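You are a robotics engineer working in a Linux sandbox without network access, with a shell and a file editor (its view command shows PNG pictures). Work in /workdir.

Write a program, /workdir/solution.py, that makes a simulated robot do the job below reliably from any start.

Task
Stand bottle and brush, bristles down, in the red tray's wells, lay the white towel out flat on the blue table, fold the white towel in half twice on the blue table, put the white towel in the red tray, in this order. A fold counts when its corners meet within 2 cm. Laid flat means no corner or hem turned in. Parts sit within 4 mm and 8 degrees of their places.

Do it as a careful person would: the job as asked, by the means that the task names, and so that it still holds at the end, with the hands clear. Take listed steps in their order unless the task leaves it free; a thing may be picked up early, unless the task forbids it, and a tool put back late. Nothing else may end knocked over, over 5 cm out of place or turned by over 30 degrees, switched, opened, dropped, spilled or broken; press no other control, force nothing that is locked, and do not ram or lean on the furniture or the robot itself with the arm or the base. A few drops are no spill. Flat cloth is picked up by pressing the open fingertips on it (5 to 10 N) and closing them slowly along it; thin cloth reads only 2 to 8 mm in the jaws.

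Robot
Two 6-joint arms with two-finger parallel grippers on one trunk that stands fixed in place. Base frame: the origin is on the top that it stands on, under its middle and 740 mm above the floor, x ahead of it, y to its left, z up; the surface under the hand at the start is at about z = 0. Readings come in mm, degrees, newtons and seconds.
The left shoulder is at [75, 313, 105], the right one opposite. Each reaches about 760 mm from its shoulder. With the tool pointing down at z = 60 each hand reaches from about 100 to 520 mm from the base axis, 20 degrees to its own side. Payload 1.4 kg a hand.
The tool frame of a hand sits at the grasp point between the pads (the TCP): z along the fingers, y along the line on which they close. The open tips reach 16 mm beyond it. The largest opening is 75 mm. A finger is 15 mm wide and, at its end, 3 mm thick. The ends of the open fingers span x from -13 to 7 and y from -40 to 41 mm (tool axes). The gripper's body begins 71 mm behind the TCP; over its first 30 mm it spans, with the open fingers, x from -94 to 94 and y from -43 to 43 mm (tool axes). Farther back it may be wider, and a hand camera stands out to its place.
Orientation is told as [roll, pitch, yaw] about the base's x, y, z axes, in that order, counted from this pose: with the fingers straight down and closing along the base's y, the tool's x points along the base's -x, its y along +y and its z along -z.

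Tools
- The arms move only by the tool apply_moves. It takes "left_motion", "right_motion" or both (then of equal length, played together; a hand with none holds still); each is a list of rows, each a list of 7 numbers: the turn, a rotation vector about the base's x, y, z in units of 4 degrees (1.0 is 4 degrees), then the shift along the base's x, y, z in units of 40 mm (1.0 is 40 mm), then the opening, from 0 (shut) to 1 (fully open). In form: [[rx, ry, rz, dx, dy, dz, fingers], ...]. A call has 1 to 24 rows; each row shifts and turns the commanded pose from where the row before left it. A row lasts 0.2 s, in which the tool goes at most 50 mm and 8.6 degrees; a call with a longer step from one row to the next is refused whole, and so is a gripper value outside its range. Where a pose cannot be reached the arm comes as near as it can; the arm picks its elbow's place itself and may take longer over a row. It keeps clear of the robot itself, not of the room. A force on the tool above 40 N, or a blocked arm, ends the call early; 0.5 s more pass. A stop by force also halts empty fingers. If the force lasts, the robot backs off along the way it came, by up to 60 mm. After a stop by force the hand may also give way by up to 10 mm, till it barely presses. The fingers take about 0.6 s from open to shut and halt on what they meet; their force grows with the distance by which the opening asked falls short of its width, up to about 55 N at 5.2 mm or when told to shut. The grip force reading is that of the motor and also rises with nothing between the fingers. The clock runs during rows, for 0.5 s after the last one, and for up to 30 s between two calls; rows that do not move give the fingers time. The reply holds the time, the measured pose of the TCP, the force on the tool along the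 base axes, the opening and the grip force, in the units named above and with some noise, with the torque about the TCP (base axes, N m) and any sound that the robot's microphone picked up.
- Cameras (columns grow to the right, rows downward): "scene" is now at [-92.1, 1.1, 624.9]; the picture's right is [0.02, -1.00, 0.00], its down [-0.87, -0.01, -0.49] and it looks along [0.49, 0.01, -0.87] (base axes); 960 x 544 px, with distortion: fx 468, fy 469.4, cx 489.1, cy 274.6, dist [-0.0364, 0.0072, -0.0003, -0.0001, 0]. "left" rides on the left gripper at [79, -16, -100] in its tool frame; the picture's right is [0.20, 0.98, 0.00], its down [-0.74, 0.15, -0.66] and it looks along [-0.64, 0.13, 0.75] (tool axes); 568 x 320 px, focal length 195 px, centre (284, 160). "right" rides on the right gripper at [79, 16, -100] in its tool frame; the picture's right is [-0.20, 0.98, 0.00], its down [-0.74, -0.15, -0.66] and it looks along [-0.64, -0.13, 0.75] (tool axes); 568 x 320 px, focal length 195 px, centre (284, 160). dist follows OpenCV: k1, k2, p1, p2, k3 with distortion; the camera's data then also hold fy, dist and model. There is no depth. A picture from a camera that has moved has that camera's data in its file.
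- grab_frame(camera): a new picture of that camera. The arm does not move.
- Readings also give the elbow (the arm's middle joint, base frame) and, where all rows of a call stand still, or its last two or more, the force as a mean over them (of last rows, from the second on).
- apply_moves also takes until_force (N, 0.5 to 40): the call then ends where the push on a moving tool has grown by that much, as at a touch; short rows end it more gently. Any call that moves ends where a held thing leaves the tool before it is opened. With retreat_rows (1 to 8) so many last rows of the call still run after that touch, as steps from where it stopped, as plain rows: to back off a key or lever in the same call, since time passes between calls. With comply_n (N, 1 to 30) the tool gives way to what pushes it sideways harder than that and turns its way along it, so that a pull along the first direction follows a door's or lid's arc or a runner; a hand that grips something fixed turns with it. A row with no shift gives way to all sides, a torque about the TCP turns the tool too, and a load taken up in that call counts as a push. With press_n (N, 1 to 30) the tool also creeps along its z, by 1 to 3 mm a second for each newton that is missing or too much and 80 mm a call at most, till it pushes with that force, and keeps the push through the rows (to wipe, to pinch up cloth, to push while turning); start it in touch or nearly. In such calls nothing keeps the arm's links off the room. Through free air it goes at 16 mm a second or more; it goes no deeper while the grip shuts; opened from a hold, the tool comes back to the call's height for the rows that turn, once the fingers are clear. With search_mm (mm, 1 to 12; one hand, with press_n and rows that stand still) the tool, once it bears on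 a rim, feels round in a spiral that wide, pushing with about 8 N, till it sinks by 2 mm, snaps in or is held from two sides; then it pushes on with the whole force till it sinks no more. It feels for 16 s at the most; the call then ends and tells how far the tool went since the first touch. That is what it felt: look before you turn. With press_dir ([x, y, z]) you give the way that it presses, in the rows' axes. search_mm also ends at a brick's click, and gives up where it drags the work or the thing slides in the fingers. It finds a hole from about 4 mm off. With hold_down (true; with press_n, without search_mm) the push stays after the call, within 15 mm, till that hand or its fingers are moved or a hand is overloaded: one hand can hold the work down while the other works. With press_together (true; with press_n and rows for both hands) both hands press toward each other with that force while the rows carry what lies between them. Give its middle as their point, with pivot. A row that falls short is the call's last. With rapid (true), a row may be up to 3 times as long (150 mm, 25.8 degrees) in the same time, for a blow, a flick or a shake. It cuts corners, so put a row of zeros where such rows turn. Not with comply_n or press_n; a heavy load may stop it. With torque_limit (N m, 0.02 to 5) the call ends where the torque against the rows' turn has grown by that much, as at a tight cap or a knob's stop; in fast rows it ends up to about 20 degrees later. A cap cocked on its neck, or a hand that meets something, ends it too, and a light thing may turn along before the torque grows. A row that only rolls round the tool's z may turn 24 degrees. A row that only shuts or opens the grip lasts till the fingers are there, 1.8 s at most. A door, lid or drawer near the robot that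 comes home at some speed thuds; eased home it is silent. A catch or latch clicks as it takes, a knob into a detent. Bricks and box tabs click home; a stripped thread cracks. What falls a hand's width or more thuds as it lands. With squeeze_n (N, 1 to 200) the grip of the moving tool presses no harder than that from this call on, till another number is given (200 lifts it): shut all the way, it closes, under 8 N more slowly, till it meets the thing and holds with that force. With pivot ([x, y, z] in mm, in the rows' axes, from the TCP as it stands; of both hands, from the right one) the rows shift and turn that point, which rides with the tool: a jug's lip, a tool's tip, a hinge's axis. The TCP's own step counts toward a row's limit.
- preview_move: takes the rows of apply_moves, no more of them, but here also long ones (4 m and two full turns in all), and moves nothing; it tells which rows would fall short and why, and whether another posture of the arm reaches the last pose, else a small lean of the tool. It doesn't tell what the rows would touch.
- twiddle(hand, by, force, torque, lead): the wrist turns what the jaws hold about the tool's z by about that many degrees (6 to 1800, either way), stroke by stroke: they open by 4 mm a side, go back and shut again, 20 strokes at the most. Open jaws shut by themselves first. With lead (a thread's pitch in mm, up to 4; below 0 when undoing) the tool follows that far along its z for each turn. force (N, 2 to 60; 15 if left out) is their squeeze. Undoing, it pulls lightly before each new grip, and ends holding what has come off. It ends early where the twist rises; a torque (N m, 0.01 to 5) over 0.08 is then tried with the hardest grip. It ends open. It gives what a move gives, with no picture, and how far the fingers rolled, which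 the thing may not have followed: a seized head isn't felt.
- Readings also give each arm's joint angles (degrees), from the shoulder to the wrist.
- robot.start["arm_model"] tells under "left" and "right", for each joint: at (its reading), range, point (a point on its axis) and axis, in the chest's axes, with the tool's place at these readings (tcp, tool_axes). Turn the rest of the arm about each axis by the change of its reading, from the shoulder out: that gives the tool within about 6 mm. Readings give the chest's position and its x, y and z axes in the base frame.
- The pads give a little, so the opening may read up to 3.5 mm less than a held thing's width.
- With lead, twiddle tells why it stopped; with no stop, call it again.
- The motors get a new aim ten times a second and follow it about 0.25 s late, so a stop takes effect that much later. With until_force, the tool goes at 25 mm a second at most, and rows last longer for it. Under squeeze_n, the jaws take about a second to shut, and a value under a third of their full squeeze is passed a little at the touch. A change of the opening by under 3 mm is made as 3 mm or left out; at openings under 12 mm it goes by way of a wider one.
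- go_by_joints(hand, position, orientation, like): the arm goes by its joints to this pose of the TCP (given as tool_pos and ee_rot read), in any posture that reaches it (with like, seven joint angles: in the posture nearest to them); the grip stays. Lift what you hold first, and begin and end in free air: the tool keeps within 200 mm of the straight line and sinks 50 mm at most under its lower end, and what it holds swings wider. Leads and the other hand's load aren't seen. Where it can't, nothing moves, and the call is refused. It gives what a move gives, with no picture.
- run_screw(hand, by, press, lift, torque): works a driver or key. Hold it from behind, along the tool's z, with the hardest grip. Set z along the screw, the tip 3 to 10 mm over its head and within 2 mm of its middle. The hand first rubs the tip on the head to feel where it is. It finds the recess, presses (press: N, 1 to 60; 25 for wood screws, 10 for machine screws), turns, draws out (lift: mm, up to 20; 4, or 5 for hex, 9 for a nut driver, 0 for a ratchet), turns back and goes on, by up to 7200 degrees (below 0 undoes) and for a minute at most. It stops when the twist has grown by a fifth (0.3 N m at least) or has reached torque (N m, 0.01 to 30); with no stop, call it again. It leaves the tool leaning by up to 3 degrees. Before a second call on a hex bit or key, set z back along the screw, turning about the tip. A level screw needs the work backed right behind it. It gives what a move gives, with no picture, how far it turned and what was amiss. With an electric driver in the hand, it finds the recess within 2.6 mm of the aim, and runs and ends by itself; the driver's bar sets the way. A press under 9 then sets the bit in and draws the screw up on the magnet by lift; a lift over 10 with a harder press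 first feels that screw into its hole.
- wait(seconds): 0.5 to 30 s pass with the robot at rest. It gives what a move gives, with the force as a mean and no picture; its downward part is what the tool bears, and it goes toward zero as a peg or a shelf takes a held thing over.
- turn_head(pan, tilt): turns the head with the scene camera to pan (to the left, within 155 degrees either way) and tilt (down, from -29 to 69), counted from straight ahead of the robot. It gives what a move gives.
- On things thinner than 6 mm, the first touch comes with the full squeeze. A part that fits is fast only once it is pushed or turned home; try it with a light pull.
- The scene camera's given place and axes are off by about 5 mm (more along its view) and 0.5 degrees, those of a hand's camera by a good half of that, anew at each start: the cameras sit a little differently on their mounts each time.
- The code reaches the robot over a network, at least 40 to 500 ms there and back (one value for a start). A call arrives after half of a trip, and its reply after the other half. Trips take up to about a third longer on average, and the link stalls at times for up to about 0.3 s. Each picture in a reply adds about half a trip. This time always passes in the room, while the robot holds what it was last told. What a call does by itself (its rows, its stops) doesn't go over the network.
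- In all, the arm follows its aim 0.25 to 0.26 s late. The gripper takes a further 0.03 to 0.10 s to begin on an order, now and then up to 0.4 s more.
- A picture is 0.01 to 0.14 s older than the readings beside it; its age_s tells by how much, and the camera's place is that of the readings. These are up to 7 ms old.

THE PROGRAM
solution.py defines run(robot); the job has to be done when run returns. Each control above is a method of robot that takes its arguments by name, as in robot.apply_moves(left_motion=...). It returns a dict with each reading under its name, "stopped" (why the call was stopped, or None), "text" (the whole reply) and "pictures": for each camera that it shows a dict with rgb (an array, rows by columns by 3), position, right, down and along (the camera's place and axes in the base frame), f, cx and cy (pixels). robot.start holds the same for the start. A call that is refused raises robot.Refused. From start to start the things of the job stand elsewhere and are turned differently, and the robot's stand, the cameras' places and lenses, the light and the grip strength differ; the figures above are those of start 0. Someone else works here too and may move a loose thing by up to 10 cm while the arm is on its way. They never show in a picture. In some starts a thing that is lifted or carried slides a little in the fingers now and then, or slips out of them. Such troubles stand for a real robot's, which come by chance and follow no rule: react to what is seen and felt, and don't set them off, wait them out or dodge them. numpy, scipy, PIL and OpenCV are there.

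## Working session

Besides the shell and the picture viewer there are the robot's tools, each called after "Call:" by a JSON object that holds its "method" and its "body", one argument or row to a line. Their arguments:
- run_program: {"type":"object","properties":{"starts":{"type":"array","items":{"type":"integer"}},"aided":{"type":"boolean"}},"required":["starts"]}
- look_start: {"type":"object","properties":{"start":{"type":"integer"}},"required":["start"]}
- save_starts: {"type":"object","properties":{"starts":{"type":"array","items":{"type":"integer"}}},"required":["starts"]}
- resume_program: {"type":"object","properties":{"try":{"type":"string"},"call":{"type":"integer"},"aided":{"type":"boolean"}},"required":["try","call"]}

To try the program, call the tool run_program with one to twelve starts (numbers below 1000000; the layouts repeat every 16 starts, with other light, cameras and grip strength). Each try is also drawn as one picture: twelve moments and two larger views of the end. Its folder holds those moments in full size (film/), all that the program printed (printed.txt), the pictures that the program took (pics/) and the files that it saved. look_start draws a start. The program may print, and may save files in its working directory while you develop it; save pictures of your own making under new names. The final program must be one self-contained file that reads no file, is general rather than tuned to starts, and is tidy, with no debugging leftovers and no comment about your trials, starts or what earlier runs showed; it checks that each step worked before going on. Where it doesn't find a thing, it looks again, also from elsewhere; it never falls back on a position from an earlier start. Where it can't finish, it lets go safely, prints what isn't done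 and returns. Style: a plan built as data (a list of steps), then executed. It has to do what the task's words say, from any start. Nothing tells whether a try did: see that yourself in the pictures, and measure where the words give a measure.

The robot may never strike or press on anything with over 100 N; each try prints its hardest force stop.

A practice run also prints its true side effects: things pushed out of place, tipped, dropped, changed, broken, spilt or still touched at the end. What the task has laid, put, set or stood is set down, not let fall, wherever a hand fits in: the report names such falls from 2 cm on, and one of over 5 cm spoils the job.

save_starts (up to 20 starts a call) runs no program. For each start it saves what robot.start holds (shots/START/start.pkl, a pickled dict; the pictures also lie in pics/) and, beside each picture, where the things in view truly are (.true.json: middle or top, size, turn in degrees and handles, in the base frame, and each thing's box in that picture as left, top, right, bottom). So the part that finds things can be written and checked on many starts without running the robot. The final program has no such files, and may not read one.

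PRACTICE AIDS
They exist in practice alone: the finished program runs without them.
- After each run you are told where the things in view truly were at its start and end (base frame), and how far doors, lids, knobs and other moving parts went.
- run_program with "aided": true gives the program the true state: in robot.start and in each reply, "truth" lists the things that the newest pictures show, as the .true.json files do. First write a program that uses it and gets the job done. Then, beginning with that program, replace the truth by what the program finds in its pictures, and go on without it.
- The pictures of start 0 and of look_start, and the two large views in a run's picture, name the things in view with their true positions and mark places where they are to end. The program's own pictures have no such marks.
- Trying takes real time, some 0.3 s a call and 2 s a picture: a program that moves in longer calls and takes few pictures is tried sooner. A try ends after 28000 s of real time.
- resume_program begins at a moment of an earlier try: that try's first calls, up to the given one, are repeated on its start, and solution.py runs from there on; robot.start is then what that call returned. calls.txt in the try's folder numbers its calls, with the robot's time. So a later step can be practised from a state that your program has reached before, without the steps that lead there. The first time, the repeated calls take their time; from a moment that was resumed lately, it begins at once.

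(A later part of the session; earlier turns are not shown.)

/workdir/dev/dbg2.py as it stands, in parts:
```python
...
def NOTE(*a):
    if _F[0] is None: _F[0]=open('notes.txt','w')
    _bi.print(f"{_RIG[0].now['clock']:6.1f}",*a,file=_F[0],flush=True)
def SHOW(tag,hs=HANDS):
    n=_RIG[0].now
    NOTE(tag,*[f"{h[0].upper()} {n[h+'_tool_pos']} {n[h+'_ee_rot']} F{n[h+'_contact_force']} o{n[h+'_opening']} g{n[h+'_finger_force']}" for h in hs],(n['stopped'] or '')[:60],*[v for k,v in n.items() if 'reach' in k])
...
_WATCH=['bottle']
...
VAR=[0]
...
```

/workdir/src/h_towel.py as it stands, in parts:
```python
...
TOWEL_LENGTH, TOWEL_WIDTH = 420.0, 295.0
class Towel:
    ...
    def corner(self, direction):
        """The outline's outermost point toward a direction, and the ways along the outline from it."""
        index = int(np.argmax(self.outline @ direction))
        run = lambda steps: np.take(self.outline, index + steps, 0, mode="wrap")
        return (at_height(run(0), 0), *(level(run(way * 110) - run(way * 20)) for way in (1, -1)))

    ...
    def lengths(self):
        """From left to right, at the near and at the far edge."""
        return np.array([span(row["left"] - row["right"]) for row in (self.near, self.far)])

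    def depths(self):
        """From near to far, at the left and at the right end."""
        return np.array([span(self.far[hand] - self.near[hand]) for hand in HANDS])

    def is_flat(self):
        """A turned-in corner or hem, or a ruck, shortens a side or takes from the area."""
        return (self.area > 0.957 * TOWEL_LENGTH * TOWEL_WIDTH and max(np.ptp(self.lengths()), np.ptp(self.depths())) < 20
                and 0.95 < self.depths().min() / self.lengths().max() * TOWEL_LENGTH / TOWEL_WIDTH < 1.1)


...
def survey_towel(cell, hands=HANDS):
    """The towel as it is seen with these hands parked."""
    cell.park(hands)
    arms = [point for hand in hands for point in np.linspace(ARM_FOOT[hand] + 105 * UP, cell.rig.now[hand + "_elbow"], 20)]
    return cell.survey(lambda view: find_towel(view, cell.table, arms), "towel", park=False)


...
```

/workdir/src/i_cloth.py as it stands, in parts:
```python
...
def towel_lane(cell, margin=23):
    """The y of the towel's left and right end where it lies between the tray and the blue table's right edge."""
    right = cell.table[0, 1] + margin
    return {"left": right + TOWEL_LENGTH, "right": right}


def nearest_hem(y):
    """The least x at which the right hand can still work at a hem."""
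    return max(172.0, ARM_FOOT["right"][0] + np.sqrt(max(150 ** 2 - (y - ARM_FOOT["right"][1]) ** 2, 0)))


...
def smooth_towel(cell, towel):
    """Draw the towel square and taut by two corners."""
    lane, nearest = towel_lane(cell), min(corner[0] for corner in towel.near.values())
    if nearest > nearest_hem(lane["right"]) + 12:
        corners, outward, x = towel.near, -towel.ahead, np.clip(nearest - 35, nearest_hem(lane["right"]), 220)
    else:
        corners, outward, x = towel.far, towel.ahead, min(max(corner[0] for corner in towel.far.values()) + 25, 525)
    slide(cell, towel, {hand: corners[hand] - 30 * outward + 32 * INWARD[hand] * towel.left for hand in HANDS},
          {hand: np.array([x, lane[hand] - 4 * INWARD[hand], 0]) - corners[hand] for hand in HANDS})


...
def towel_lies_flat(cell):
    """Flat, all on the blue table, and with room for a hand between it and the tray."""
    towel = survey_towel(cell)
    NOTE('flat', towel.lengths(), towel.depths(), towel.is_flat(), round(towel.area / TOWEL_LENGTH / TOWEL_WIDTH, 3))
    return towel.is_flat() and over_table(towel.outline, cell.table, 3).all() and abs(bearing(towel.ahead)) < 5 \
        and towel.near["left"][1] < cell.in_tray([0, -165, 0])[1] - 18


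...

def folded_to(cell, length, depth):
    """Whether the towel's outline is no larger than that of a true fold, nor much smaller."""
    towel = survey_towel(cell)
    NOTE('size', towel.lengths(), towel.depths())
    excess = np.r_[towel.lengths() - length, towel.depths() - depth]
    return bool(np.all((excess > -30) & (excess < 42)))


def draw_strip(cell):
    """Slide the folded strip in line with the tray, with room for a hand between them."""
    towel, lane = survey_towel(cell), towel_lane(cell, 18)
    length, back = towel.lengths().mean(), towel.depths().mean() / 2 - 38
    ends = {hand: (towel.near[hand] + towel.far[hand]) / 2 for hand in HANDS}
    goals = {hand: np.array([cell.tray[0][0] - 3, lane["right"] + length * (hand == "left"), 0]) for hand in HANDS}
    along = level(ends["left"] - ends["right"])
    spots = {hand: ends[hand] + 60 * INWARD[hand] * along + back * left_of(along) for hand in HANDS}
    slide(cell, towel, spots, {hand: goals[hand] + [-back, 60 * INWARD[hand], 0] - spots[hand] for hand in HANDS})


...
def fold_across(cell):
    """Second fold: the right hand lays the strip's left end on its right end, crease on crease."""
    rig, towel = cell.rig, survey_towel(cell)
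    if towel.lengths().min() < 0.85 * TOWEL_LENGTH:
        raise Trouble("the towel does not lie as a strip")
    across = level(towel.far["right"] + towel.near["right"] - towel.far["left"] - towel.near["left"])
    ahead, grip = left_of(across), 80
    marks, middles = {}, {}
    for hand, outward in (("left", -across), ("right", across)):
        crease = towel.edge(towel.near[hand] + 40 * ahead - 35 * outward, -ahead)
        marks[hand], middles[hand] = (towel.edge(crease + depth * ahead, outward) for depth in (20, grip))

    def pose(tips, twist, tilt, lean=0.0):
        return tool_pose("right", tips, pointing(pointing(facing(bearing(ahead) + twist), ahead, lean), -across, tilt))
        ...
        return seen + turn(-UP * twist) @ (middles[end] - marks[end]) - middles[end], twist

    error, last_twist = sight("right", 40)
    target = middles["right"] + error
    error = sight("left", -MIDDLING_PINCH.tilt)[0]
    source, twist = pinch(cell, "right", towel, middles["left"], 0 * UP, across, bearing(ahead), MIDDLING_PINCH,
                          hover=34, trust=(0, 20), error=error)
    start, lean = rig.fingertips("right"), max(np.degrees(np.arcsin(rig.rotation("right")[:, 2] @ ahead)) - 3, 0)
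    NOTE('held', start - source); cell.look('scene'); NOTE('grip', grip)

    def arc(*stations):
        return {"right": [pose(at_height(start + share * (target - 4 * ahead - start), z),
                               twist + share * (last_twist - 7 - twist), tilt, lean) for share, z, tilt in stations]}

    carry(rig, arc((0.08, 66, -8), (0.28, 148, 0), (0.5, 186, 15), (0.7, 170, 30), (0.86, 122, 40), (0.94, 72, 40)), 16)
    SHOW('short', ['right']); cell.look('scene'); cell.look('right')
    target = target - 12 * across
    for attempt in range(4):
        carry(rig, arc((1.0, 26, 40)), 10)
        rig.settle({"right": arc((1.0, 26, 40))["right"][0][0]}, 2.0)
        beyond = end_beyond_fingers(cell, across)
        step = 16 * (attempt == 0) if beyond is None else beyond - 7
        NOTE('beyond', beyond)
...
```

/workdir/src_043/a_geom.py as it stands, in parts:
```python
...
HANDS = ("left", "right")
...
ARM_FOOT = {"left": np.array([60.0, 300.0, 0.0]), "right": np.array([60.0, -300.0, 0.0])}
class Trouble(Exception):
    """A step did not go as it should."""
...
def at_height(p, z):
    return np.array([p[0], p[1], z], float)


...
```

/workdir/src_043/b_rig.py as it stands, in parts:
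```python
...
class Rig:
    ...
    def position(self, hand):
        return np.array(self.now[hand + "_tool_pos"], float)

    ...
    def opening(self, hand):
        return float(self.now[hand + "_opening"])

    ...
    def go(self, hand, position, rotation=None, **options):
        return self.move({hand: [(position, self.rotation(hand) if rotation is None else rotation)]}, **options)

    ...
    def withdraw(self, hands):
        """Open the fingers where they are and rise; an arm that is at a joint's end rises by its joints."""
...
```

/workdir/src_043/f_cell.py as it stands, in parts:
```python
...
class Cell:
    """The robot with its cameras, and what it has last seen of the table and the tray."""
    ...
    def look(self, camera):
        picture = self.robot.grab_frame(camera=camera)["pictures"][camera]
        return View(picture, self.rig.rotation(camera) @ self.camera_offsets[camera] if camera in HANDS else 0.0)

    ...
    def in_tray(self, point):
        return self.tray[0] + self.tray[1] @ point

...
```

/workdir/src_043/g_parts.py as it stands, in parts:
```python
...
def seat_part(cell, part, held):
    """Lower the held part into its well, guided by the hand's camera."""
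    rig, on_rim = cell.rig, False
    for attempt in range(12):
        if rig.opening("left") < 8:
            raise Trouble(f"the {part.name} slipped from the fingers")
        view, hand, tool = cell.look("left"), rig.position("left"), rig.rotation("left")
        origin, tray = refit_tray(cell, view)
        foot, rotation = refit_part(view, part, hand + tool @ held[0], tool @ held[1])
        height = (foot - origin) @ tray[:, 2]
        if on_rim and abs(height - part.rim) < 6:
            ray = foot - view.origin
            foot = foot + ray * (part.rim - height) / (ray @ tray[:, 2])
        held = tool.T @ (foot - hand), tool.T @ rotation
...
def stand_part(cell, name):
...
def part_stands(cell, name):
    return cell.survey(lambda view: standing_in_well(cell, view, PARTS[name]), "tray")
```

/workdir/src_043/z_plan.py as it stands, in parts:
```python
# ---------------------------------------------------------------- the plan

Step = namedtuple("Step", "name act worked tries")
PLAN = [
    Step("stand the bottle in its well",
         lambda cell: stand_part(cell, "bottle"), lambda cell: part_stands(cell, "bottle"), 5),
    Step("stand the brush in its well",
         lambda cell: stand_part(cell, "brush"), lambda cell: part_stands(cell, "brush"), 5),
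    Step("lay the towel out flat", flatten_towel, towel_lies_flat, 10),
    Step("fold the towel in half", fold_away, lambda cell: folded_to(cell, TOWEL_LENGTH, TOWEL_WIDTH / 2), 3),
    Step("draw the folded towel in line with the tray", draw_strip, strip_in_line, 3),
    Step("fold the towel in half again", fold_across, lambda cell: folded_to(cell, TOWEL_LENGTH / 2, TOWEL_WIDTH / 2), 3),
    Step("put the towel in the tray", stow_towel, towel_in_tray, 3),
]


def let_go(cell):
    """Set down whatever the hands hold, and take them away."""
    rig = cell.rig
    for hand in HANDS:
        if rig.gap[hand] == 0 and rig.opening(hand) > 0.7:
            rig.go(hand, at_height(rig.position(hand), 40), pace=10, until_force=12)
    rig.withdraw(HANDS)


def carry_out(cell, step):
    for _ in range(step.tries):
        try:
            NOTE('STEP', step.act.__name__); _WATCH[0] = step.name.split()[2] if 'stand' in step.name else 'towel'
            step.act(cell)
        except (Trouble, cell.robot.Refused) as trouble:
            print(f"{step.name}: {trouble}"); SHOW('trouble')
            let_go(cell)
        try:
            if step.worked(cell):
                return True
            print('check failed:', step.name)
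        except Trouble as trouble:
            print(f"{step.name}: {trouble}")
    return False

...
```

```bash
cd /workdir && python3 - <<'EOF'
p='src/i_cloth.py'; s=open(p).read()
s=s.replace('''def nearest_hem(y):
    """The least x at which the right hand can still work at a hem."""
    return max(172.0, ARM_FOOT["right"][0] + np.sqrt(max(150 ** 2 - (y - ARM_FOOT["right"][1]) ** 2, 0)))''','''def nearest_hem(y, spare=0.0):
    """The least x at which the right hand can still work at a hem, with so much room to spare."""
    return max(172.0 + spare, ARM_FOOT["right"][0] + np.sqrt(max((150 + spare) ** 2 - (y - ARM_FOOT["right"][1]) ** 2, 0)))''')
s=s.replace('''    lane, nearest = towel_lane(cell), min(corner[0] for corner in towel.near.values())
    if nearest > nearest_hem(lane["right"]) + 12:
        corners, outward, x = towel.near, -towel.ahead, np.clip(nearest - 35, nearest_hem(lane["right"]), 220)
    else:
        corners, outward, x = towel.far, towel.ahead, min(max(corner[0] for corner in towel.far.values()) + 25, 525)''','''    lane, nearest = towel_lane(cell), min(corner[0] for corner in towel.near.values())
    least = nearest_hem(lane["right"], 16)
    if nearest > least + 8:
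        corners, outward, x = towel.near, -towel.ahead, max(min(nearest - 35, 220), least)
    else:
        corners, outward = towel.far, towel.ahead
        x = min(max(max(corner[0] for corner in towel.far.values()) + 20, least + TOWEL_WIDTH + 10), 535)''')
s=s.replace('''    """Flat, all on the blue table, and with room for a hand between it and the tray."""''','''    """Flat, all on the blue table, and with room for a hand at both near corners."""''')
s=s.replace('''        and towel.near["left"][1] < cell.in_tray([0, -165, 0])[1] - 18
''','''        and towel.near["left"][1] < cell.in_tray([0, -165, 0])[1] - 18 \\
        and towel.near["right"][0] > nearest_hem(towel.near["right"][1], 6)
''')
s=s.replace('''    return all(abs(end[0] - cell.tray[0][0]) < 24 for end in ends.values()) \\
''','''    return towel.measures(TOWEL_LENGTH, TOWEL_WIDTH / 2) and all(abs(end[0] - cell.tray[0][0]) < 24 for end in ends.values()) \\
''')
a=s.index('def folded_to'); b=s.index('def draw_strip')
s=s[:a]+'''def folded_to(cell, length, depth):
    towel = survey_towel(cell)
    NOTE('size', towel.lengths(), towel.depths())
    return towel.measures(length, depth)


'''+s[b:]
s=s.replace('''    if towel.lengths().min() < 0.85 * TOWEL_LENGTH:
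        raise Trouble("the towel does not lie as a strip")
''','')
s=s.replace("target - 4 * ahead - start","target + (0.6 * lean - 4) * ahead - start")
s=s.replace("(0.5, 186, 15), (0.7, 170, 30), (0.86, 122, 40), (0.94, 72, 40)","(0.5, 186 + 10 * hi, 15), (0.7, 170 + 10 * hi, 30), (0.86, 122 + 8 * hi, 40), (0.94, 72 + 8 * hi, 40)")
s=s.replace("    NOTE('held', start - source); cell.look('scene'); NOTE('grip', grip)","    NOTE('held', start - source); cell.look('scene'); hi = VAR[0] // 2 % 2; NOTE('grip', hi)")
open(p,'w').write(s)
p='src/h_towel.py'; s=open(p).read()
s=s.replace('''    def is_flat(self):''','''    def measures(self, length, depth):
        """Whether the outline has about this size; a bulging crease looks wider than it is."""
        excess = np.r_[self.lengths() - length, self.depths() - depth]
        return bool(np.all((excess > -30) & (excess < 42)))

    def is_flat(self):''')
open(p,'w').write(s)
p='src/g_parts.py'; s=open(p).read()
s=s.replace('''        if rig.opening("left") < 8:
            raise Trouble(f"the {part.name} slipped from the fingers")''','''        if rig.opening("left") < part.grip_width - 4:
            raise Trouble(f"the {part.name} has slipped in the fingers")''')
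open(p,'w').write(s)
p='src/z_plan.py'; s=open(p).read()
s='''

# ---------------------------------------------------------------- the plan

# A step that builds on the one before is tried again only while that one's result still holds.
Step = namedtuple("Step", "name act worked tries builds_on_last")
PLAN = [
    Step("stand the bottle in its well",
         lambda cell: stand_part(cell, "bottle"), lambda cell: part_stands(cell, "bottle"), 5, False),
    Step("stand the brush in its well",
         lambda cell: stand_part(cell, "brush"), lambda cell: part_stands(cell, "brush"), 5, False),
    Step("lay the towel out flat", flatten_towel, towel_lies_flat, 12, False),
    Step("fold the towel in half",
         fold_away, lambda cell: folded_to(cell, TOWEL_LENGTH, TOWEL_WIDTH / 2), 4, True),
    Step("draw the folded towel in line with the tray", draw_strip, strip_in_line, 5, True),
    Step("fold the towel in half again",
         fold_across, lambda cell: folded_to(cell, TOWEL_LENGTH / 2, TOWEL_WIDTH / 2), 4, True),
    Step("put the towel in the tray", stow_towel, towel_in_tray, 3, False),
]


def let_go(cell):
    """Set down whatever the hands hold, and take them away."""
    rig = cell.rig
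    for hand in HANDS:
        if rig.gap[hand] == 0 and rig.opening(hand) > 0.7:
            rig.go(hand, at_height(rig.position(hand), 40), pace=10, until_force=12)
    rig.withdraw(HANDS)


def attempt(cell, step):
    try:
        NOTE('STEP', step.act.__name__); _WATCH[0] = step.name.split()[2] if 'stand' in step.name else 'towel'
        step.act(cell)
    except (Trouble, cell.robot.Refused) as trouble:
        print(f"{step.name}: {trouble}"); SHOW('trouble')
        with suppress(Trouble, cell.robot.Refused):
            let_go(cell)


def holds(cell, step):
    try:
        return step.worked(cell)
    except (Trouble, cell.robot.Refused) as trouble:
        print(f"{step.name}: {trouble}")
        return False


def run(robot):
    cell, index, tries_left = Cell(robot), 0, [step.tries for step in PLAN]
    while index < len(PLAN) and tries_left[index]:
        tries_left[index] -= 1
        attempt(cell, PLAN[index])
        if holds(cell, PLAN[index]):
            index += 1
        else:
            print('check failed:', PLAN[index].name)
            while PLAN[index].builds_on_last and not holds(cell, PLAN[index - 1]):
                index -= 1
    if index < len(PLAN):
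        print("Not done:", "; ".join(step.name for step in PLAN[index:]))
    NOTE('STEP end'); cell.look('scene')
'''
open(p,'w').write(s)
EOF
bash dev/mk.sh p4
```

```text
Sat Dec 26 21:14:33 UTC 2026
```

Call:
{"method": "run_program", "body": {
  "starts": [96,99,101,103,104,106,107,109,110,111,120,127],
  "aided": true
}}

```text
start 96: the program ran to its end; ended at 852 s after 541 calls; force stops 0; side effects: blot towel on the floor; picture: runs/047_start96/film.png
truly, at the start (base frame, mm): green spotter bottle middle [471.0, 396.0, 62.0], turned 180.0 degrees; tamping brush middle [511.0, 201.0, 53.0], turned -144.0 degrees; white towel middle [343.0, -215.0, 9.0], its own corners [[350.0, -307.0, 9.0], [555.0, -96.0, 18.0], [234.0, -71.0, 3.0], [179.0, -355.0, 3.0]], 67% lying open; blue table top [265.0, 10.0, 0.0], turned -90.0 degrees; red tray top [265.0, 168.0, 4.0], turned 90.0 degrees; red tray middle [265.0, 200.0, 18.0], turned 90.0 degrees; red carpet disc middle [291.0, -570.0, 24.0], turned 90.0 degrees; blue carpet disc middle [237.0, -570.0, 24.0], turned 90.0 degrees; clear press plate middle [255.0, 830.0, 20.0], turned 90.0 degrees; disc stand middle [210.0, -570.0, 9.0], turned 90.0 degrees; clear press plate middle [165.0, 830.0, 20.0], turned 90.0 degrees; green carpet disc middle [183.0, -570.0, 24.0], turned 90.0 degrees; plate board middle [165.0, 830.0, 9.0], turned 90.0 degrees; clear press plate middle [75.0, 830.0, 20.0], turned 90.0 degrees; collecting vial middle [300.0, -665.0, 28.0], turned 90.0 degrees; yellow carpet disc middle [129.0, -570.0, 24.0], turned 90.0 degrees
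truly, at the end (base frame, mm): green spotter bottle middle [220.0, 330.0, 66.0], turned -143.0 degrees; tamping brush middle [311.0, 332.0, 57.0], turned -90.0 degrees; white towel middle [717.0, -589.0, -719.0], its own corners [[655.0, -529.0, -733.0], [680.0, -528.0, -737.0], [745.0, -623.0, -737.0], [663.0, -530.0, -737.0]], 24% lying open; blue table top [265.0, 10.0, 0.0], turned -90.0 degrees; red tray top [265.0, 168.0, 4.0], turned 90.0 degrees
stand the bottle in its well: the bottle was stopped on its way
check failed: stand the bottle in its well
check failed: fold the towel in half again
lay the towel out flat: the towel's second corner could not be taken
check failed: lay the towel out flat
lay the towel out flat: the towel's second corner could not be taken
lay the towel out flat: the towel is not to be seen
check failed: lay the towel out flat
lay the towel out flat: the towel is not to be seen
lay the towel out flat: the towel is not to be seen
check failed: lay the towel out flat
lay the towel out flat: the towel is not to be seen
lay the towel out flat: the towel is not to be seen
check failed: lay the towel out flat
lay the towel out flat: the towel is not to be seen
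lay the towel out flat: the towel is not to be seen
check failed: lay the towel out flat
lay the towel out flat: the towel is not to be seen
lay the towel out flat: the towel is not to be seen
check failed: lay the towel out flat
lay the towel out flat: the towel is not to be seen
lay the towel out flat: the towel is not to be seen
check failed: lay the towel out flat
lay the towel out flat: the towel is not to be seen
lay the towel out flat: the towel is not to be seen
check failed: lay the towel out flat
lay the towel out flat: the towel is not to be seen
lay the towel out flat: the towel is not to be seen
check failed: lay the towel out flat
lay the towel out flat: the towel is not to be seen
lay the towel out flat: the towel is not to be seen
check failed: lay the towel out flat
lay the towel out flat: the towel is not to be seen
lay the towel out flat: the towel is not to be seen
check failed: lay the towel out flat
Not done: lay the towel out flat; fold the towel in half; draw the folded towel in line with the tray; fold the towel in half again; put the towel in the tray

start 99: the program ran to its end; ended at 458 s after 267 calls; force stops 0; side effects: none; picture: runs/047_start99/film.png
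truly, at the start (base frame, mm): green spotter bottle middle [426.0, 75.0, 62.0], turned -162.0 degrees; tamping brush middle [414.0, 279.0, 53.0], turned -138.0 degrees; white towel middle [285.0, -236.0, 9.0], its own corners [[341.0, -310.0, 9.0], [401.0, -22.0, 18.0], [116.0, -173.0, 3.0], [222.0, -443.0, 3.0]], 67% lying open; blue table top [265.0, 10.0, 0.0], turned -90.0 degrees; red tray top [265.0, 168.0, 4.0], turned 90.0 degrees; red tray middle [265.0, 200.0, 18.0], turned 90.0 degrees; red carpet disc middle [291.0, -570.0, 24.0], turned 90.0 degrees; blue carpet disc middle [237.0, -570.0, 24.0], turned 90.0 degrees; disc stand middle [210.0, -570.0, 9.0], turned 90.0 degrees; green carpet disc middle [183.0, -570.0, 24.0], turned 90.0 degrees; collecting vial middle [300.0, -665.0, 28.0], turned 90.0 degrees; yellow carpet disc middle [129.0, -570.0, 24.0], turned 90.0 degrees; collecting vial middle [248.0, -665.0, 28.0], turned 90.0 degrees; collecting vial middle [196.0, -665.0, 28.0], turned 90.0 degrees
truly, at the end (base frame, mm): green spotter bottle middle [220.0, 331.0, 66.0], turned -174.0 degrees; tamping brush middle [311.0, 331.0, 57.0], turned -90.0 degrees; white towel middle [255.0, 172.0, 18.0], its own corners [[327.0, 75.0, 12.0], [328.0, 79.0, 7.0], [326.0, 77.0, 28.0], [317.0, 65.0, 15.0]], 27% lying open; blue table top [265.0, 10.0, 0.0], turned -90.0 degrees; red tray top [265.0, 168.0, 4.0], turned 90.0 degrees; white extractor lid middle [65.0, -745.0, 21.0], turned 90.0 degrees; leaflet middle [-109.0, -870.0, 133.0], turned 90.0 degrees; collecting vial middle [196.0, -665.0, 28.0], turned 90.0 degrees; yellow carpet disc middle [129.0, -570.0, 24.0], turned 90.0 degrees; residue extractor middle [222.0, -860.0, 46.0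], turned 90.0 degrees; collecting vial middle [248.0, -665.0, 28.0], turned 90.0 degrees; green carpet disc middle [183.0, -570.0, 24.0], turned 90.0 degrees; disc stand middle [210.0, -570.0, 9.0], turned 90.0 degrees; blue carpet disc middle [237.0, -570.0, 24.0], turned 90.0 degrees; collecting vial middle [300.0, -665.0, 28.0], turned 90.0 degrees; red carpet disc middle [291.0, -570.0, 24.0], turned 90.0 degrees
put the towel in the tray: the fingers have not come down to the table
check failed: put the towel in the tray

start 101: the program ran to its end; ended at 416 s after 269 calls; force stops 0; side effects: none; picture: runs/047_start101/film.png
truly, at the start (base frame, mm): green spotter bottle middle [493.0, -15.0, 62.0], turned -85.0 degrees; tamping brush middle [527.0, 221.0, 53.0], turned -32.0 degrees; white towel middle [319.0, -284.0, 9.0], its own corners [[321.0, -377.0, 9.0], [538.0, -178.0, 18.0], [219.0, -135.0, 3.0], [147.0, -416.0, 3.0]], 67% lying open; blue table top [265.0, -40.0, 0.0], turned -90.0 degrees; red tray top [265.0, 118.0, 4.0], turned 90.0 degrees; red tray middle [265.0, 150.0, 18.0], turned 90.0 degrees; red carpet disc middle [291.0, -620.0, 24.0], turned 90.0 degrees; blue carpet disc middle [237.0, -620.0, 24.0], turned 90.0 degrees; disc stand middle [210.0, -620.0, 9.0], turned 90.0 degrees; green carpet disc middle [183.0, -620.0, 24.0], turned 90.0 degrees; yellow carpet disc middle [129.0, -620.0, 24.0], turned 90.0 degrees; collecting vial middle [300.0, -715.0, 28.0], turned 90.0 degrees
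truly, at the end (base frame, mm): green spotter bottle middle [219.0, 281.0, 66.0], turned -112.0 degrees; tamping brush middle [310.0, 281.0, 57.0], turned -90.0 degrees; white towel middle [261.0, 124.0, 16.0], its own corners [[326.0, 26.0, 13.0], [330.0, 27.0, 7.0], [338.0, 25.0, 25.0], [319.0, 15.0, 15.0]], 29% lying open; blue table top [265.0, -40.0, 0.0], turned -90.0 degrees; red tray top [265.0, 117.0, 4.0], turned 90.0 degrees; white extractor lid middle [65.0, -795.0, 21.0], turned 90.0 degrees; collecting vial middle [144.0, -715.0, 28.0], turned 90.0 degrees; leaflet middle [-109.0, -920.0, 133.0], turned 90.0 degrees; collecting vial middle [196.0, -715.0, 28.0], turned 90.0 degrees; yellow carpet disc middle [129.0, -620.0, 24.0], turned 90.0 degrees; plate board middle [165.0, 780.0, 9.0], turned 90.0 degrees; green carpet disc middle [183.0, -620.0, 24.0], turned 90.0 degrees; collecting vial middle [248.0, -715.0, 28.0], turned 90.0 degrees; residue extractor middle [222.0, -910.0, 46.0], turned 90.0 degrees; disc stand middle [210.0, -620.0, 9.0], turned 90.0 degrees; clear press plate middle [255.0, 780.0, 20.0], turned 90.0 degrees

start 103: the program ran to its end; ended at 443 s after 266 calls; force stops 0; side effects: none; picture: runs/047_start103/film.png
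truly, at the start (base frame, mm): green spotter bottle middle [450.0, 3.0, 62.0], turned 151.0 degrees; tamping brush middle [516.0, 230.0, 53.0], turned -33.0 degrees; white towel middle [265.0, -324.0, 9.0], its own corners [[280.0, -415.0, 9.0], [468.0, -189.0, 18.0], [146.0, -188.0, 3.0], [112.0, -476.0, 3.0]], 67% lying open; blue table top [265.0, -90.0, 0.0], turned -90.0 degrees; red tray top [265.0, 68.0, 4.0], turned 90.0 degrees; red tray middle [265.0, 100.0, 18.0], turned 90.0 degrees; red carpet disc middle [291.0, -670.0, 24.0], turned 90.0 degrees; blue carpet disc middle [237.0, -670.0, 24.0], turned 90.0 degrees; disc stand middle [210.0, -670.0, 9.0], turned 90.0 degrees; green carpet disc middle [183.0, -670.0, 24.0], turned 90.0 degrees
truly, at the end (base frame, mm): green spotter bottle middle [221.0, 231.0, 66.0], turned 109.0 degrees; tamping brush middle [310.0, 231.0, 57.0], turned -88.0 degrees; white towel middle [259.0, 75.0, 17.0], its own corners [[329.0, -20.0, 11.0], [328.0, -13.0, 7.0], [340.0, -17.0, 25.0], [343.0, -24.0, 12.0]], 28% lying open; blue table top [265.0, -90.0, 0.0], turned -90.0 degrees; red tray top [265.0, 68.0, 4.0], turned 90.0 degrees; clear press plate middle [75.0, 730.0, 20.0], turned 90.0 degrees; white extractor lid middle [65.0, -845.0, 21.0], turned 90.0 degrees; collecting vial middle [144.0, -765.0, 28.0], turned 90.0 degrees; plate board middle [165.0, 730.0, 9.0], turned 90.0 degrees; yellow carpet disc middle [129.0, -670.0, 24.0], turned 90.0 degrees; collecting vial middle [196.0, -765.0, 28.0], turned 90.0 degrees; leaflet middle [-109.0, -970.0, 133.0], turned 90.0 degrees; green carpet disc middle [183.0, -670.0, 24.0], turned 90.0 degrees; clear press plate middle [255.0, 730.0, 20.0], turned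 90.0 degrees; collecting vial middle [248.0, -765.0, 28.0], turned 90.0 degrees; disc stand middle [210.0, -670.0, 9.0], turned 90.0 degrees

start 104: the program ran to its end; ended at 453 s after 264 calls; force stops 0; side effects: none; picture: runs/047_start104/film.png
truly, at the start (base frame, mm): green spotter bottle middle [464.0, 70.0, 62.0], turned -161.0 degrees; tamping brush middle [482.0, 248.0, 53.0], turned 1.0 degrees; white towel middle [281.0, -312.0, 9.0], its own corners [[329.0, -391.0, 9.0], [418.0, -111.0, 18.0], [119.0, -232.0, 3.0], [197.0, -511.0, 3.0]], 66% lying open; blue table top [265.0, -90.0, 0.0], turned -90.0 degrees; red tray top [265.0, 68.0, 4.0], turned 90.0 degrees; red tray middle [265.0, 100.0, 18.0], turned 90.0 degrees; red carpet disc middle [291.0, -670.0, 24.0], turned 90.0 degrees; blue carpet disc middle [237.0, -670.0, 24.0], turned 90.0 degrees; disc stand middle [210.0, -670.0, 9.0], turned 90.0 degrees; green carpet disc middle [183.0, -670.0, 24.0], turned 90.0 degrees
truly, at the end (base frame, mm): green spotter bottle middle [220.0, 231.0, 66.0], turned -121.0 degrees; tamping brush middle [310.0, 231.0, 57.0], turned 91.0 degrees; white towel middle [246.0, 77.0, 17.0], its own corners [[323.0, -18.0, 13.0], [323.0, -17.0, 7.0], [326.0, -8.0, 28.0], [323.0, -19.0, 18.0]], 27% lying open; blue table top [265.0, -90.0, 0.0], turned -90.0 degrees; red tray top [265.0, 68.0, 4.0], turned 90.0 degrees; clear press plate middle [75.0, 730.0, 20.0], turned 90.0 degrees; collecting vial middle [144.0, -765.0, 28.0], turned 90.0 degrees; white extractor lid middle [65.0, -845.0, 21.0], turned 90.0 degrees; yellow carpet disc middle [129.0, -670.0, 24.0], turned 90.0 degrees; collecting vial middle [196.0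, -765.0, 28.0], turned 90.0 degrees; plate board middle [165.0, 730.0, 9.0], turned 90.0 degrees; green carpet disc middle [183.0, -670.0, 24.0], turned 90.0 degrees; disc stand middle [210.0, -670.0, 9.0], turned 90.0 degrees; collecting vial middle [248.0, -765.0, 28.0], turned 90.0 degrees; leaflet middle [-109.0, -970.0, 133.0], turned 90.0 degrees; blue carpet disc middle [237.0, -670.0, 24.0], turned 90.0 degrees
check failed: lay the towel out flat

start 106: the program ran to its end; ended at 376 s after 242 calls; force stops 0; side effects: none; picture: runs/047_start106/film.png
truly, at the start (base frame, mm): green spotter bottle middle [436.0, 232.0, 62.0], turned 79.0 degrees; tamping brush middle [416.0, 381.0, 53.0], turned 150.0 degrees; white towel middle [277.0, -216.0, 9.0], its own corners [[331.0, -292.0, 9.0], [397.0, -5.0, 18.0], [109.0, -149.0, 3.0], [209.0, -421.0, 3.0]], 67% lying open; blue table top [265.0, 10.0, 0.0], turned -90.0 degrees; red tray top [265.0, 168.0, 4.0], turned 90.0 degrees; red tray middle [265.0, 200.0, 18.0], turned 90.0 degrees; red carpet disc middle [291.0, -570.0, 24.0], turned 90.0 degrees; blue carpet disc middle [237.0, -570.0, 24.0], turned 90.0 degrees; clear press plate middle [255.0, 830.0, 20.0], turned 90.0 degrees; disc stand middle [210.0, -570.0, 9.0], turned 90.0 degrees; clear press plate middle [165.0, 830.0, 20.0], turned 90.0 degrees; plate board middle [165.0, 830.0, 9.0], turned 90.0 degrees; green carpet disc middle [183.0, -570.0, 24.0], turned 90.0 degrees; clear press plate middle [75.0, 830.0, 20.0], turned 90.0 degrees; collecting vial middle [300.0, -665.0, 28.0], turned 90.0 degrees; yellow carpet disc middle [129.0, -570.0, 24.0], turned 90.0 degrees
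truly, at the end (base frame, mm): green spotter bottle middle [221.0, 332.0, 66.0], turned 46.0 degrees; tamping brush middle [311.0, 331.0, 57.0], turned 90.0 degrees; white towel middle [264.0, 170.0, 18.0], its own corners [[336.0, 82.0, 13.0], [339.0, 80.0, 7.0], [326.0, 72.0, 24.0], [330.0, 57.0, 7.0]], 27% lying open; blue table top [265.0, 10.0, 0.0], turned -90.0 degrees; red tray top [265.0, 168.0, 4.0], turned 90.0 degrees; white extractor lid middle [65.0, -745.0, 21.0], turned 90.0 degrees; collecting vial middle [144.0, -665.0, 28.0], turned 90.0 degrees; leaflet middle [-109.0, -870.0, 133.0], turned 90.0 degrees; collecting vial middle [196.0, -665.0, 28.0], turned 90.0 degrees; clear press plate middle [75.0, 830.0, 20.0], turned 90.0 degrees; yellow carpet disc middle [129.0, -570.0, 24.0], turned 90.0 degrees; residue extractor middle [222.0, -860.0, 46.0], turned 90.0 degrees; collecting vial middle [248.0, -665.0, 28.0], turned 90.0 degrees; green carpet disc middle [183.0, -570.0, 24.0], turned 90.0 degrees; plate board middle [165.0, 830.0, 9.0], turned 90.0 degrees; disc stand middle [210.0, -570.0, 9.0], turned 90.0 degrees

start 107: the program ran to its end; ended at 654 s after 379 calls; force stops 0; side effects: none; picture: runs/047_start107/film.png
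truly, at the start (base frame, mm): green spotter bottle middle [423.0, 241.0, 62.0], turned -60.0 degrees; tamping brush middle [512.0, 304.0, 53.0], turned 76.0 degrees; white towel middle [294.0, -281.0, 9.0], its own corners [[349.0, -356.0, 9.0], [411.0, -68.0, 18.0], [125.0, -217.0, 3.0], [230.0, -487.0, 3.0]], 67% lying open; blue table top [265.0, -40.0, 0.0], turned -90.0 degrees; red tray top [265.0, 118.0, 4.0], turned 90.0 degrees; red tray middle [265.0, 150.0, 18.0], turned 90.0 degrees; red carpet disc middle [291.0, -620.0, 24.0], turned 90.0 degrees; blue carpet disc middle [237.0, -620.0, 24.0], turned 90.0 degrees; disc stand middle [210.0, -620.0, 9.0], turned 90.0 degrees; green carpet disc middle [183.0, -620.0, 24.0], turned 90.0 degrees; yellow carpet disc middle [129.0, -620.0, 24.0], turned 90.0 degrees; collecting vial middle [300.0, -715.0, 28.0], turned 90.0 degrees
truly, at the end (base frame, mm): white towel middle [506.0, -462.0, 22.0], its own corners [[476.0, -548.0, 8.0], [476.0, -548.0, 3.0], [464.0, -552.0, 18.0], [449.0, -558.0, 3.0]], 20% lying open; blue table top [265.0, -40.0, 0.0], turned -90.0 degrees; red tray top [265.0, 118.0, 4.0], turned 90.0 degrees; red carpet disc middle [291.0, -620.0, 24.0], turned 90.0 degrees; collecting vial middle [300.0, -715.0, 28.0], turned 90.0 degrees; blue carpet disc middle [237.0, -620.0, 24.0], turned 90.0 degrees; collecting vial middle [248.0, -715.0, 28.0], turned 90.0 degrees; disc stand middle [210.0, -620.0, 9.0], turned 90.0 degrees; green carpet disc middle [183.0, -620.0, 24.0], turned 90.0 degrees; collecting vial middle [196.0, -715.0, 28.0], turned 90.0 degrees; yellow carpet disc middle [129.0, -620.0, 24.0], turned 90.0 degrees; collecting vial middle [144.0, -715.0, 28.0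], turned 90.0 degrees
check failed: lay the towel out flat
check failed: fold the towel in half again
lay the towel out flat: the towel's second corner could not be taken
lay the towel out flat: an arm was stopped on its way
check failed: lay the towel out flat
lay the towel out flat: an arm was stopped on its way
lay the towel out flat: an arm was stopped on its way
check failed: lay the towel out flat
lay the towel out flat: an arm was stopped on its way
lay the towel out flat: an arm was stopped on its way
check failed: lay the towel out flat
lay the towel out flat: an arm was stopped on its way
lay the towel out flat: an arm was stopped on its way
check failed: lay the towel out flat
lay the towel out flat: an arm was stopped on its way
lay the towel out flat: an arm was stopped on its way
check failed: lay the towel out flat
lay the towel out flat: an arm was stopped on its way
lay the towel out flat: an arm was stopped on its way
check failed: lay the towel out flat
lay the towel out flat: an arm was stopped on its way
lay the towel out flat: an arm was stopped on its way
check failed: lay the towel out flat
lay the towel out flat: an arm was stopped on its way
lay the towel out flat: an arm was stopped on its way
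check failed: lay the towel out flat
lay the towel out flat: an arm was stopped on its way
lay the towel out flat: an arm was stopped on its way
check failed: lay the towel out flat
lay the towel out flat: an arm was stopped on its way
lay the towel out flat: an arm was stopped on its way
check failed: lay the towel out flat
Not done: lay the towel out flat; fold the towel in half; draw the folded towel in line with the tray; fold the towel in half again; put the towel in the tray

start 109: the program ran to its end; ended at 1054 s after 540 calls; force stops 2, the hardest at 40 N; side effects: blot towel on the floor; picture: runs/047_start109/film.png
truly, at the start (base frame, mm): green spotter bottle middle [494.0, 352.0, 62.0], turned -1.0 degrees; tamping brush middle [427.0, 180.0, 53.0], turned 75.0 degrees; white towel middle [329.0, -194.0, 9.0], its own corners [[340.0, -286.0, 9.0], [536.0, -66.0, 18.0], [214.0, -54.0, 3.0], [171.0, -341.0, 3.0]], 67% lying open; blue table top [265.0, 10.0, 0.0], turned -90.0 degrees; red tray top [265.0, 168.0, 4.0], turned 90.0 degrees; red tray middle [265.0, 200.0, 18.0], turned 90.0 degrees; red carpet disc middle [291.0, -570.0, 24.0], turned 90.0 degrees; blue carpet disc middle [237.0, -570.0, 24.0], turned 90.0 degrees; disc stand middle [210.0, -570.0, 9.0], turned 90.0 degrees; clear press plate middle [255.0, 830.0, 20.0], turned 90.0 degrees; green carpet disc middle [183.0, -570.0, 24.0], turned 90.0 degrees; clear press plate middle [165.0, 830.0, 20.0], turned 90.0 degrees; plate board middle [165.0, 830.0, 9.0], turned 90.0 degrees; collecting vial middle [300.0, -665.0, 28.0], turned 90.0 degrees; yellow carpet disc middle [129.0, -570.0, 24.0], turned 90.0 degrees; collecting vial middle [248.0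, -665.0, 28.0], turned 90.0 degrees
truly, at the end (base frame, mm): green spotter bottle middle [220.0, 331.0, 66.0], turned 40.0 degrees; tamping brush middle [311.0, 331.0, 57.0], turned 90.0 degrees; white towel middle [704.0, -489.0, -719.0], its own corners [[664.0, -430.0, -737.0], [677.0, -481.0, -737.0], [622.0, -550.0, -737.0], [650.0, -488.0, -738.0]], 26% lying open; blue table top [265.0, 10.0, 0.0], turned -90.0 degrees; red tray top [265.0, 168.0, 4.0], turned 90.0 degrees
check failed: lay the towel out flat
check failed: fold the towel in half again
lay the towel out flat: the towel's second corner could not be taken
check failed: lay the towel out flat
lay the towel out flat: the towel's second corner could not be taken
lay the towel out flat: the towel is not to be seen
check failed: lay the towel out flat
lay the towel out flat: the towel is not to be seen
lay the towel out flat: the towel is not to be seen
check failed: lay the towel out flat
lay the towel out flat: the towel is not to be seen
lay the towel out flat: the towel is not to be seen
check failed: lay the towel out flat
lay the towel out flat: the towel is not to be seen
lay the towel out flat: the towel is not to be seen
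check failed: lay the towel out flat
lay the towel out flat: the towel is not to be seen
lay the towel out flat: the towel is not to be seen
check failed: lay the towel out flat
lay the towel out flat: the towel is not to be seen
lay the towel out flat: the towel is not to be seen
check failed: lay the towel out flat
lay the towel out flat: the towel is not to be seen
lay the towel out flat: the towel is not to be seen
check failed: lay the towel out flat
lay the towel out flat: the towel is not to be seen
lay the towel out flat: the towel is not to be seen
check failed: lay the towel out flat
lay the towel out flat: the towel is not to be seen
lay the towel out flat: the towel is not to be seen
check failed: lay the towel out flat
Not done: lay the towel out flat; fold the towel in half; draw the folded towel in line with the tray; fold the towel in half again; put the towel in the tray

start 110: the program ran to its end; ended at 765 s after 499 calls; force stops 0; side effects: none; picture: runs/047_start110/film.png
truly, at the start (base frame, mm): green spotter bottle middle [414.0, 442.0, 62.0], turned -119.0 degrees; tamping brush middle [508.0, 315.0, 53.0], turned 20.0 degrees; white towel middle [238.0, -129.0, 9.0], its own corners [[279.0, -212.0, 9.0], [391.0, 60.0, 18.0], [83.0, -36.0, 3.0], [138.0, -321.0, 3.0]], 67% lying open; blue table top [265.0, 60.0, 0.0], turned -90.0 degrees; red tray top [265.0, 218.0, 4.0], turned 90.0 degrees; red carpet disc middle [291.0, -520.0, 24.0], turned 90.0 degrees; red tray middle [265.0, 250.0, 18.0], turned 90.0 degrees; blue carpet disc middle [237.0, -520.0, 24.0], turned 90.0 degrees; disc stand middle [210.0, -520.0, 9.0], turned 90.0 degrees; green carpet disc middle [183.0, -520.0, 24.0], turned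 90.0 degrees; collecting vial middle [300.0, -615.0, 28.0], turned 90.0 degrees; yellow carpet disc middle [129.0, -520.0, 24.0], turned 90.0 degrees; collecting vial middle [248.0, -615.0, 28.0], turned 90.0 degrees; clear press plate middle [165.0, 880.0, 20.0], turned 90.0 degrees; clear press plate middle [255.0, 880.0, 20.0], turned 90.0 degrees; plate board middle [165.0, 880.0, 9.0], turned 90.0 degrees
truly, at the end (base frame, mm): green spotter bottle middle [221.0, 382.0, 66.0], turned -81.0 degrees; tamping brush middle [310.0, 381.0, 57.0], turned 91.0 degrees; white towel middle [256.0, 227.0, 17.0], its own corners [[317.0, 126.0, 11.0], [317.0, 135.0, 7.0], [320.0, 121.0, 23.0], [319.0, 115.0, 11.0]], 28% lying open; blue table top [265.0, 60.0, 0.0], turned -90.0 degrees; red tray top [265.0, 218.0, 4.0], turned 90.0 degrees; leaflet middle [-109.0, -820.0, 133.0], turned 90.0 degrees; white extractor lid middle [65.0, -695.0, 21.0], turned 90.0 degrees; residue extractor middle [222.0, -810.0, 46.0], turned 90.0 degrees; collecting vial middle [196.0, -615.0, 28.0], turned 90.0 degrees; yellow carpet disc middle [129.0, -520.0, 24.0], turned 90.0 degrees; plate board middle [165.0, 880.0, 9.0], turned 90.0 degrees; collecting vial middle [248.0, -615.0, 28.0], turned 90.0 degrees; green carpet disc middle [183.0, -520.0, 24.0], turned 90.0 degrees; collecting vial middle [300.0, -615.0, 28.0], turned 90.0 degrees; disc stand middle [210.0, -520.0, 9.0], turned 90.0 degrees; blue carpet disc middle [237.0, -520.0, 24.0], turned 90.0 degrees
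check failed: lay the towel out flat
check failed: lay the towel out flat
check failed: lay the towel out flat
check failed: lay the towel out flat
check failed: lay the towel out flat
check failed: lay the towel out flat
check failed: lay the towel out flat

start 111: the program ran to its end; ended at 275 s after 202 calls; force stops 0; side effects: none; picture: runs/047_start111/film.png
truly, at the start (base frame, mm): green spotter bottle middle [537.0, 229.0, 62.0], turned -44.0 degrees; tamping brush middle [499.0, 307.0, 53.0], turned 177.0 degrees; white towel middle [246.0, -147.0, 9.0], its own corners [[295.0, -226.0, 9.0], [380.0, 56.0, 18.0], [83.0, -69.0, 3.0], [165.0, -348.0, 3.0]], 67% lying open; blue table top [265.0, 110.0, 0.0], turned -90.0 degrees; red tray top [265.0, 268.0, 4.0], turned 90.0 degrees; red tray middle [265.0, 300.0, 18.0], turned 90.0 degrees; red carpet disc middle [291.0, -470.0, 24.0], turned 90.0 degrees; disc stand middle [210.0, -470.0, 9.0], turned 90.0 degrees; green carpet disc middle [183.0, -470.0, 24.0], turned 90.0 degrees; collecting vial middle [300.0, -565.0, 28.0], turned 90.0 degrees; collecting vial middle [248.0, -565.0, 28.0], turned 90.0 degrees; yellow carpet disc middle [129.0, -470.0, 24.0], turned 90.0 degrees; collecting vial middle [196.0, -565.0, 28.0], turned 90.0 degrees; collecting vial middle [144.0, -565.0, 28.0], turned 90.0 degrees
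truly, at the end (base frame, mm): green spotter bottle middle [221.0, 433.0, 66.0], turned -52.0 degrees; tamping brush middle [303.0, 389.0, 42.0], turned -29.0 degrees; white towel middle [246.0, -147.0, 9.0], its own corners [[295.0, -226.0, 9.0], [380.0, 56.0, 18.0], [83.0, -69.0, 3.0], [165.0, -348.0, 3.0]], 67% lying open; blue table top [265.0, 110.0, 0.0], turned -90.0 degrees; red tray top [265.0, 268.0, 4.0], turned 90.0 degrees; leaflet middle [-109.0, -770.0, 133.0], turned 90.0 degrees
stand the brush in its well: the brush does not go into its well
check failed: stand the brush in its well
stand the brush in its well: the brush is not to be seen
check failed: stand the brush in its well
stand the brush in its well: the brush is not to be seen
check failed: stand the brush in its well
stand the brush in its well: the brush is not to be seen
check failed: stand the brush in its well
stand the brush in its well: the brush is not to be seen
check failed: stand the brush in its well
Not done: stand the brush in its well; lay the towel out flat; fold the towel in half; draw the folded towel in line with the tray; fold the towel in half again; put the towel in the tray

start 120: the program ran to its end; ended at 460 s after 251 calls; force stops 0; side effects: none; picture: runs/047_start120/film.png
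truly, at the start (base frame, mm): green spotter bottle middle [464.0, 70.0, 62.0], turned -161.0 degrees; tamping brush middle [482.0, 248.0, 53.0], turned 1.0 degrees; white towel middle [281.0, -312.0, 9.0], its own corners [[329.0, -391.0, 9.0], [418.0, -111.0, 18.0], [119.0, -232.0, 3.0], [197.0, -511.0, 3.0]], 66% lying open; blue table top [265.0, -90.0, 0.0], turned -90.0 degrees; red tray top [265.0, 68.0, 4.0], turned 90.0 degrees; red tray middle [265.0, 100.0, 18.0], turned 90.0 degrees; red carpet disc middle [291.0, -670.0, 24.0], turned 90.0 degrees; blue carpet disc middle [237.0, -670.0, 24.0], turned 90.0 degrees; disc stand middle [210.0, -670.0, 9.0], turned 90.0 degrees; green carpet disc middle [183.0, -670.0, 24.0], turned 90.0 degrees
truly, at the end (base frame, mm): green spotter bottle middle [221.0, 231.0, 66.0], turned -121.0 degrees; tamping brush middle [310.0, 231.0, 57.0], turned 92.0 degrees; white towel middle [259.0, 77.0, 17.0], its own corners [[338.0, -14.0, 12.0], [334.0, -8.0, 7.0], [338.0, -11.0, 28.0], [343.0, -19.0, 16.0]], 27% lying open; blue table top [265.0, -90.0, 0.0], turned -90.0 degrees; red tray top [265.0, 68.0, 4.0], turned 90.0 degrees; clear press plate middle [75.0, 730.0, 20.0], turned 90.0 degrees; collecting vial middle [144.0, -765.0, 28.0], turned 90.0 degrees; white extractor lid middle [65.0, -845.0, 21.0], turned 90.0 degrees; yellow carpet disc middle [129.0, -670.0, 24.0], turned 90.0 degrees; collecting vial middle [196.0, -765.0, 28.0], turned 90.0 degrees; plate board middle [165.0, 730.0, 9.0], turned 90.0 degrees; green carpet disc middle [183.0, -670.0, 24.0], turned 90.0 degrees; disc stand middle [210.0, -670.0, 9.0], turned 90.0 degrees; collecting vial middle [248.0, -765.0, 28.0], turned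 90.0 degrees; blue carpet disc middle [237.0, -670.0, 24.0], turned 90.0 degrees; leaflet middle [-109.0, -970.0, 133.0], turned 90.0 degrees

start 127: the program ran to its end; ended at 445 s after 260 calls; force stops 0; side effects: none; picture: runs/047_start127/film.png
truly, at the start (base frame, mm): green spotter bottle middle [537.0, 229.0, 62.0], turned -44.0 degrees; tamping brush middle [499.0, 307.0, 53.0], turned 177.0 degrees; white towel middle [246.0, -147.0, 9.0], its own corners [[295.0, -226.0, 9.0], [380.0, 56.0, 18.0], [83.0, -69.0, 3.0], [165.0, -348.0, 3.0]], 67% lying open; blue table top [265.0, 110.0, 0.0], turned -90.0 degrees; red tray top [265.0, 268.0, 4.0], turned 90.0 degrees; red tray middle [265.0, 300.0, 18.0], turned 90.0 degrees; red carpet disc middle [291.0, -470.0, 24.0], turned 90.0 degrees; disc stand middle [210.0, -470.0, 9.0], turned 90.0 degrees; green carpet disc middle [183.0, -470.0, 24.0], turned 90.0 degrees; collecting vial middle [300.0, -565.0, 28.0], turned 90.0 degrees; collecting vial middle [248.0, -565.0, 28.0], turned 90.0 degrees; yellow carpet disc middle [129.0, -470.0, 24.0], turned 90.0 degrees; collecting vial middle [196.0, -565.0, 28.0], turned 90.0 degrees; collecting vial middle [144.0, -565.0, 28.0], turned 90.0 degrees
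truly, at the end (base frame, mm): green spotter bottle middle [221.0, 432.0, 66.0], turned -51.0 degrees; tamping brush middle [310.0, 431.0, 57.0], turned -90.0 degrees; white towel middle [258.0, 274.0, 16.0], its own corners [[322.0, 177.0, 12.0], [333.0, 184.0, 7.0], [336.0, 170.0, 22.0], [334.0, 173.0, 14.0]], 29% lying open; blue table top [265.0, 110.0, 0.0], turned -90.0 degrees; red tray top [265.0, 268.0, 4.0], turned 90.0 degrees; leaflet middle [-109.0, -770.0, 133.0], turned 90.0 degrees; white extractor lid middle [65.0, -645.0, 21.0], turned 90.0 degrees; residue extractor middle [222.0, -760.0, 46.0], turned 90.0 degrees; collecting vial middle [144.0, -565.0, 28.0], turned 90.0 degrees; collecting vial middle [196.0, -565.0, 28.0], turned 90.0 degrees; collecting vial middle [248.0, -565.0, 28.0], turned 90.0 degrees; yellow carpet disc middle [129.0, -470.0, 24.0], turned 90.0 degrees; green carpet disc middle [183.0, -470.0, 24.0], turned 90.0 degrees; collecting vial middle [300.0, -565.0, 28.0], turned 90.0 degrees; disc stand middle [210.0, -470.0, 9.0], turned 90.0 degrees; blue carpet disc middle [237.0, -470.0, 24.0], turned 90.0 degrees
check failed: lay the towel out flat
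```

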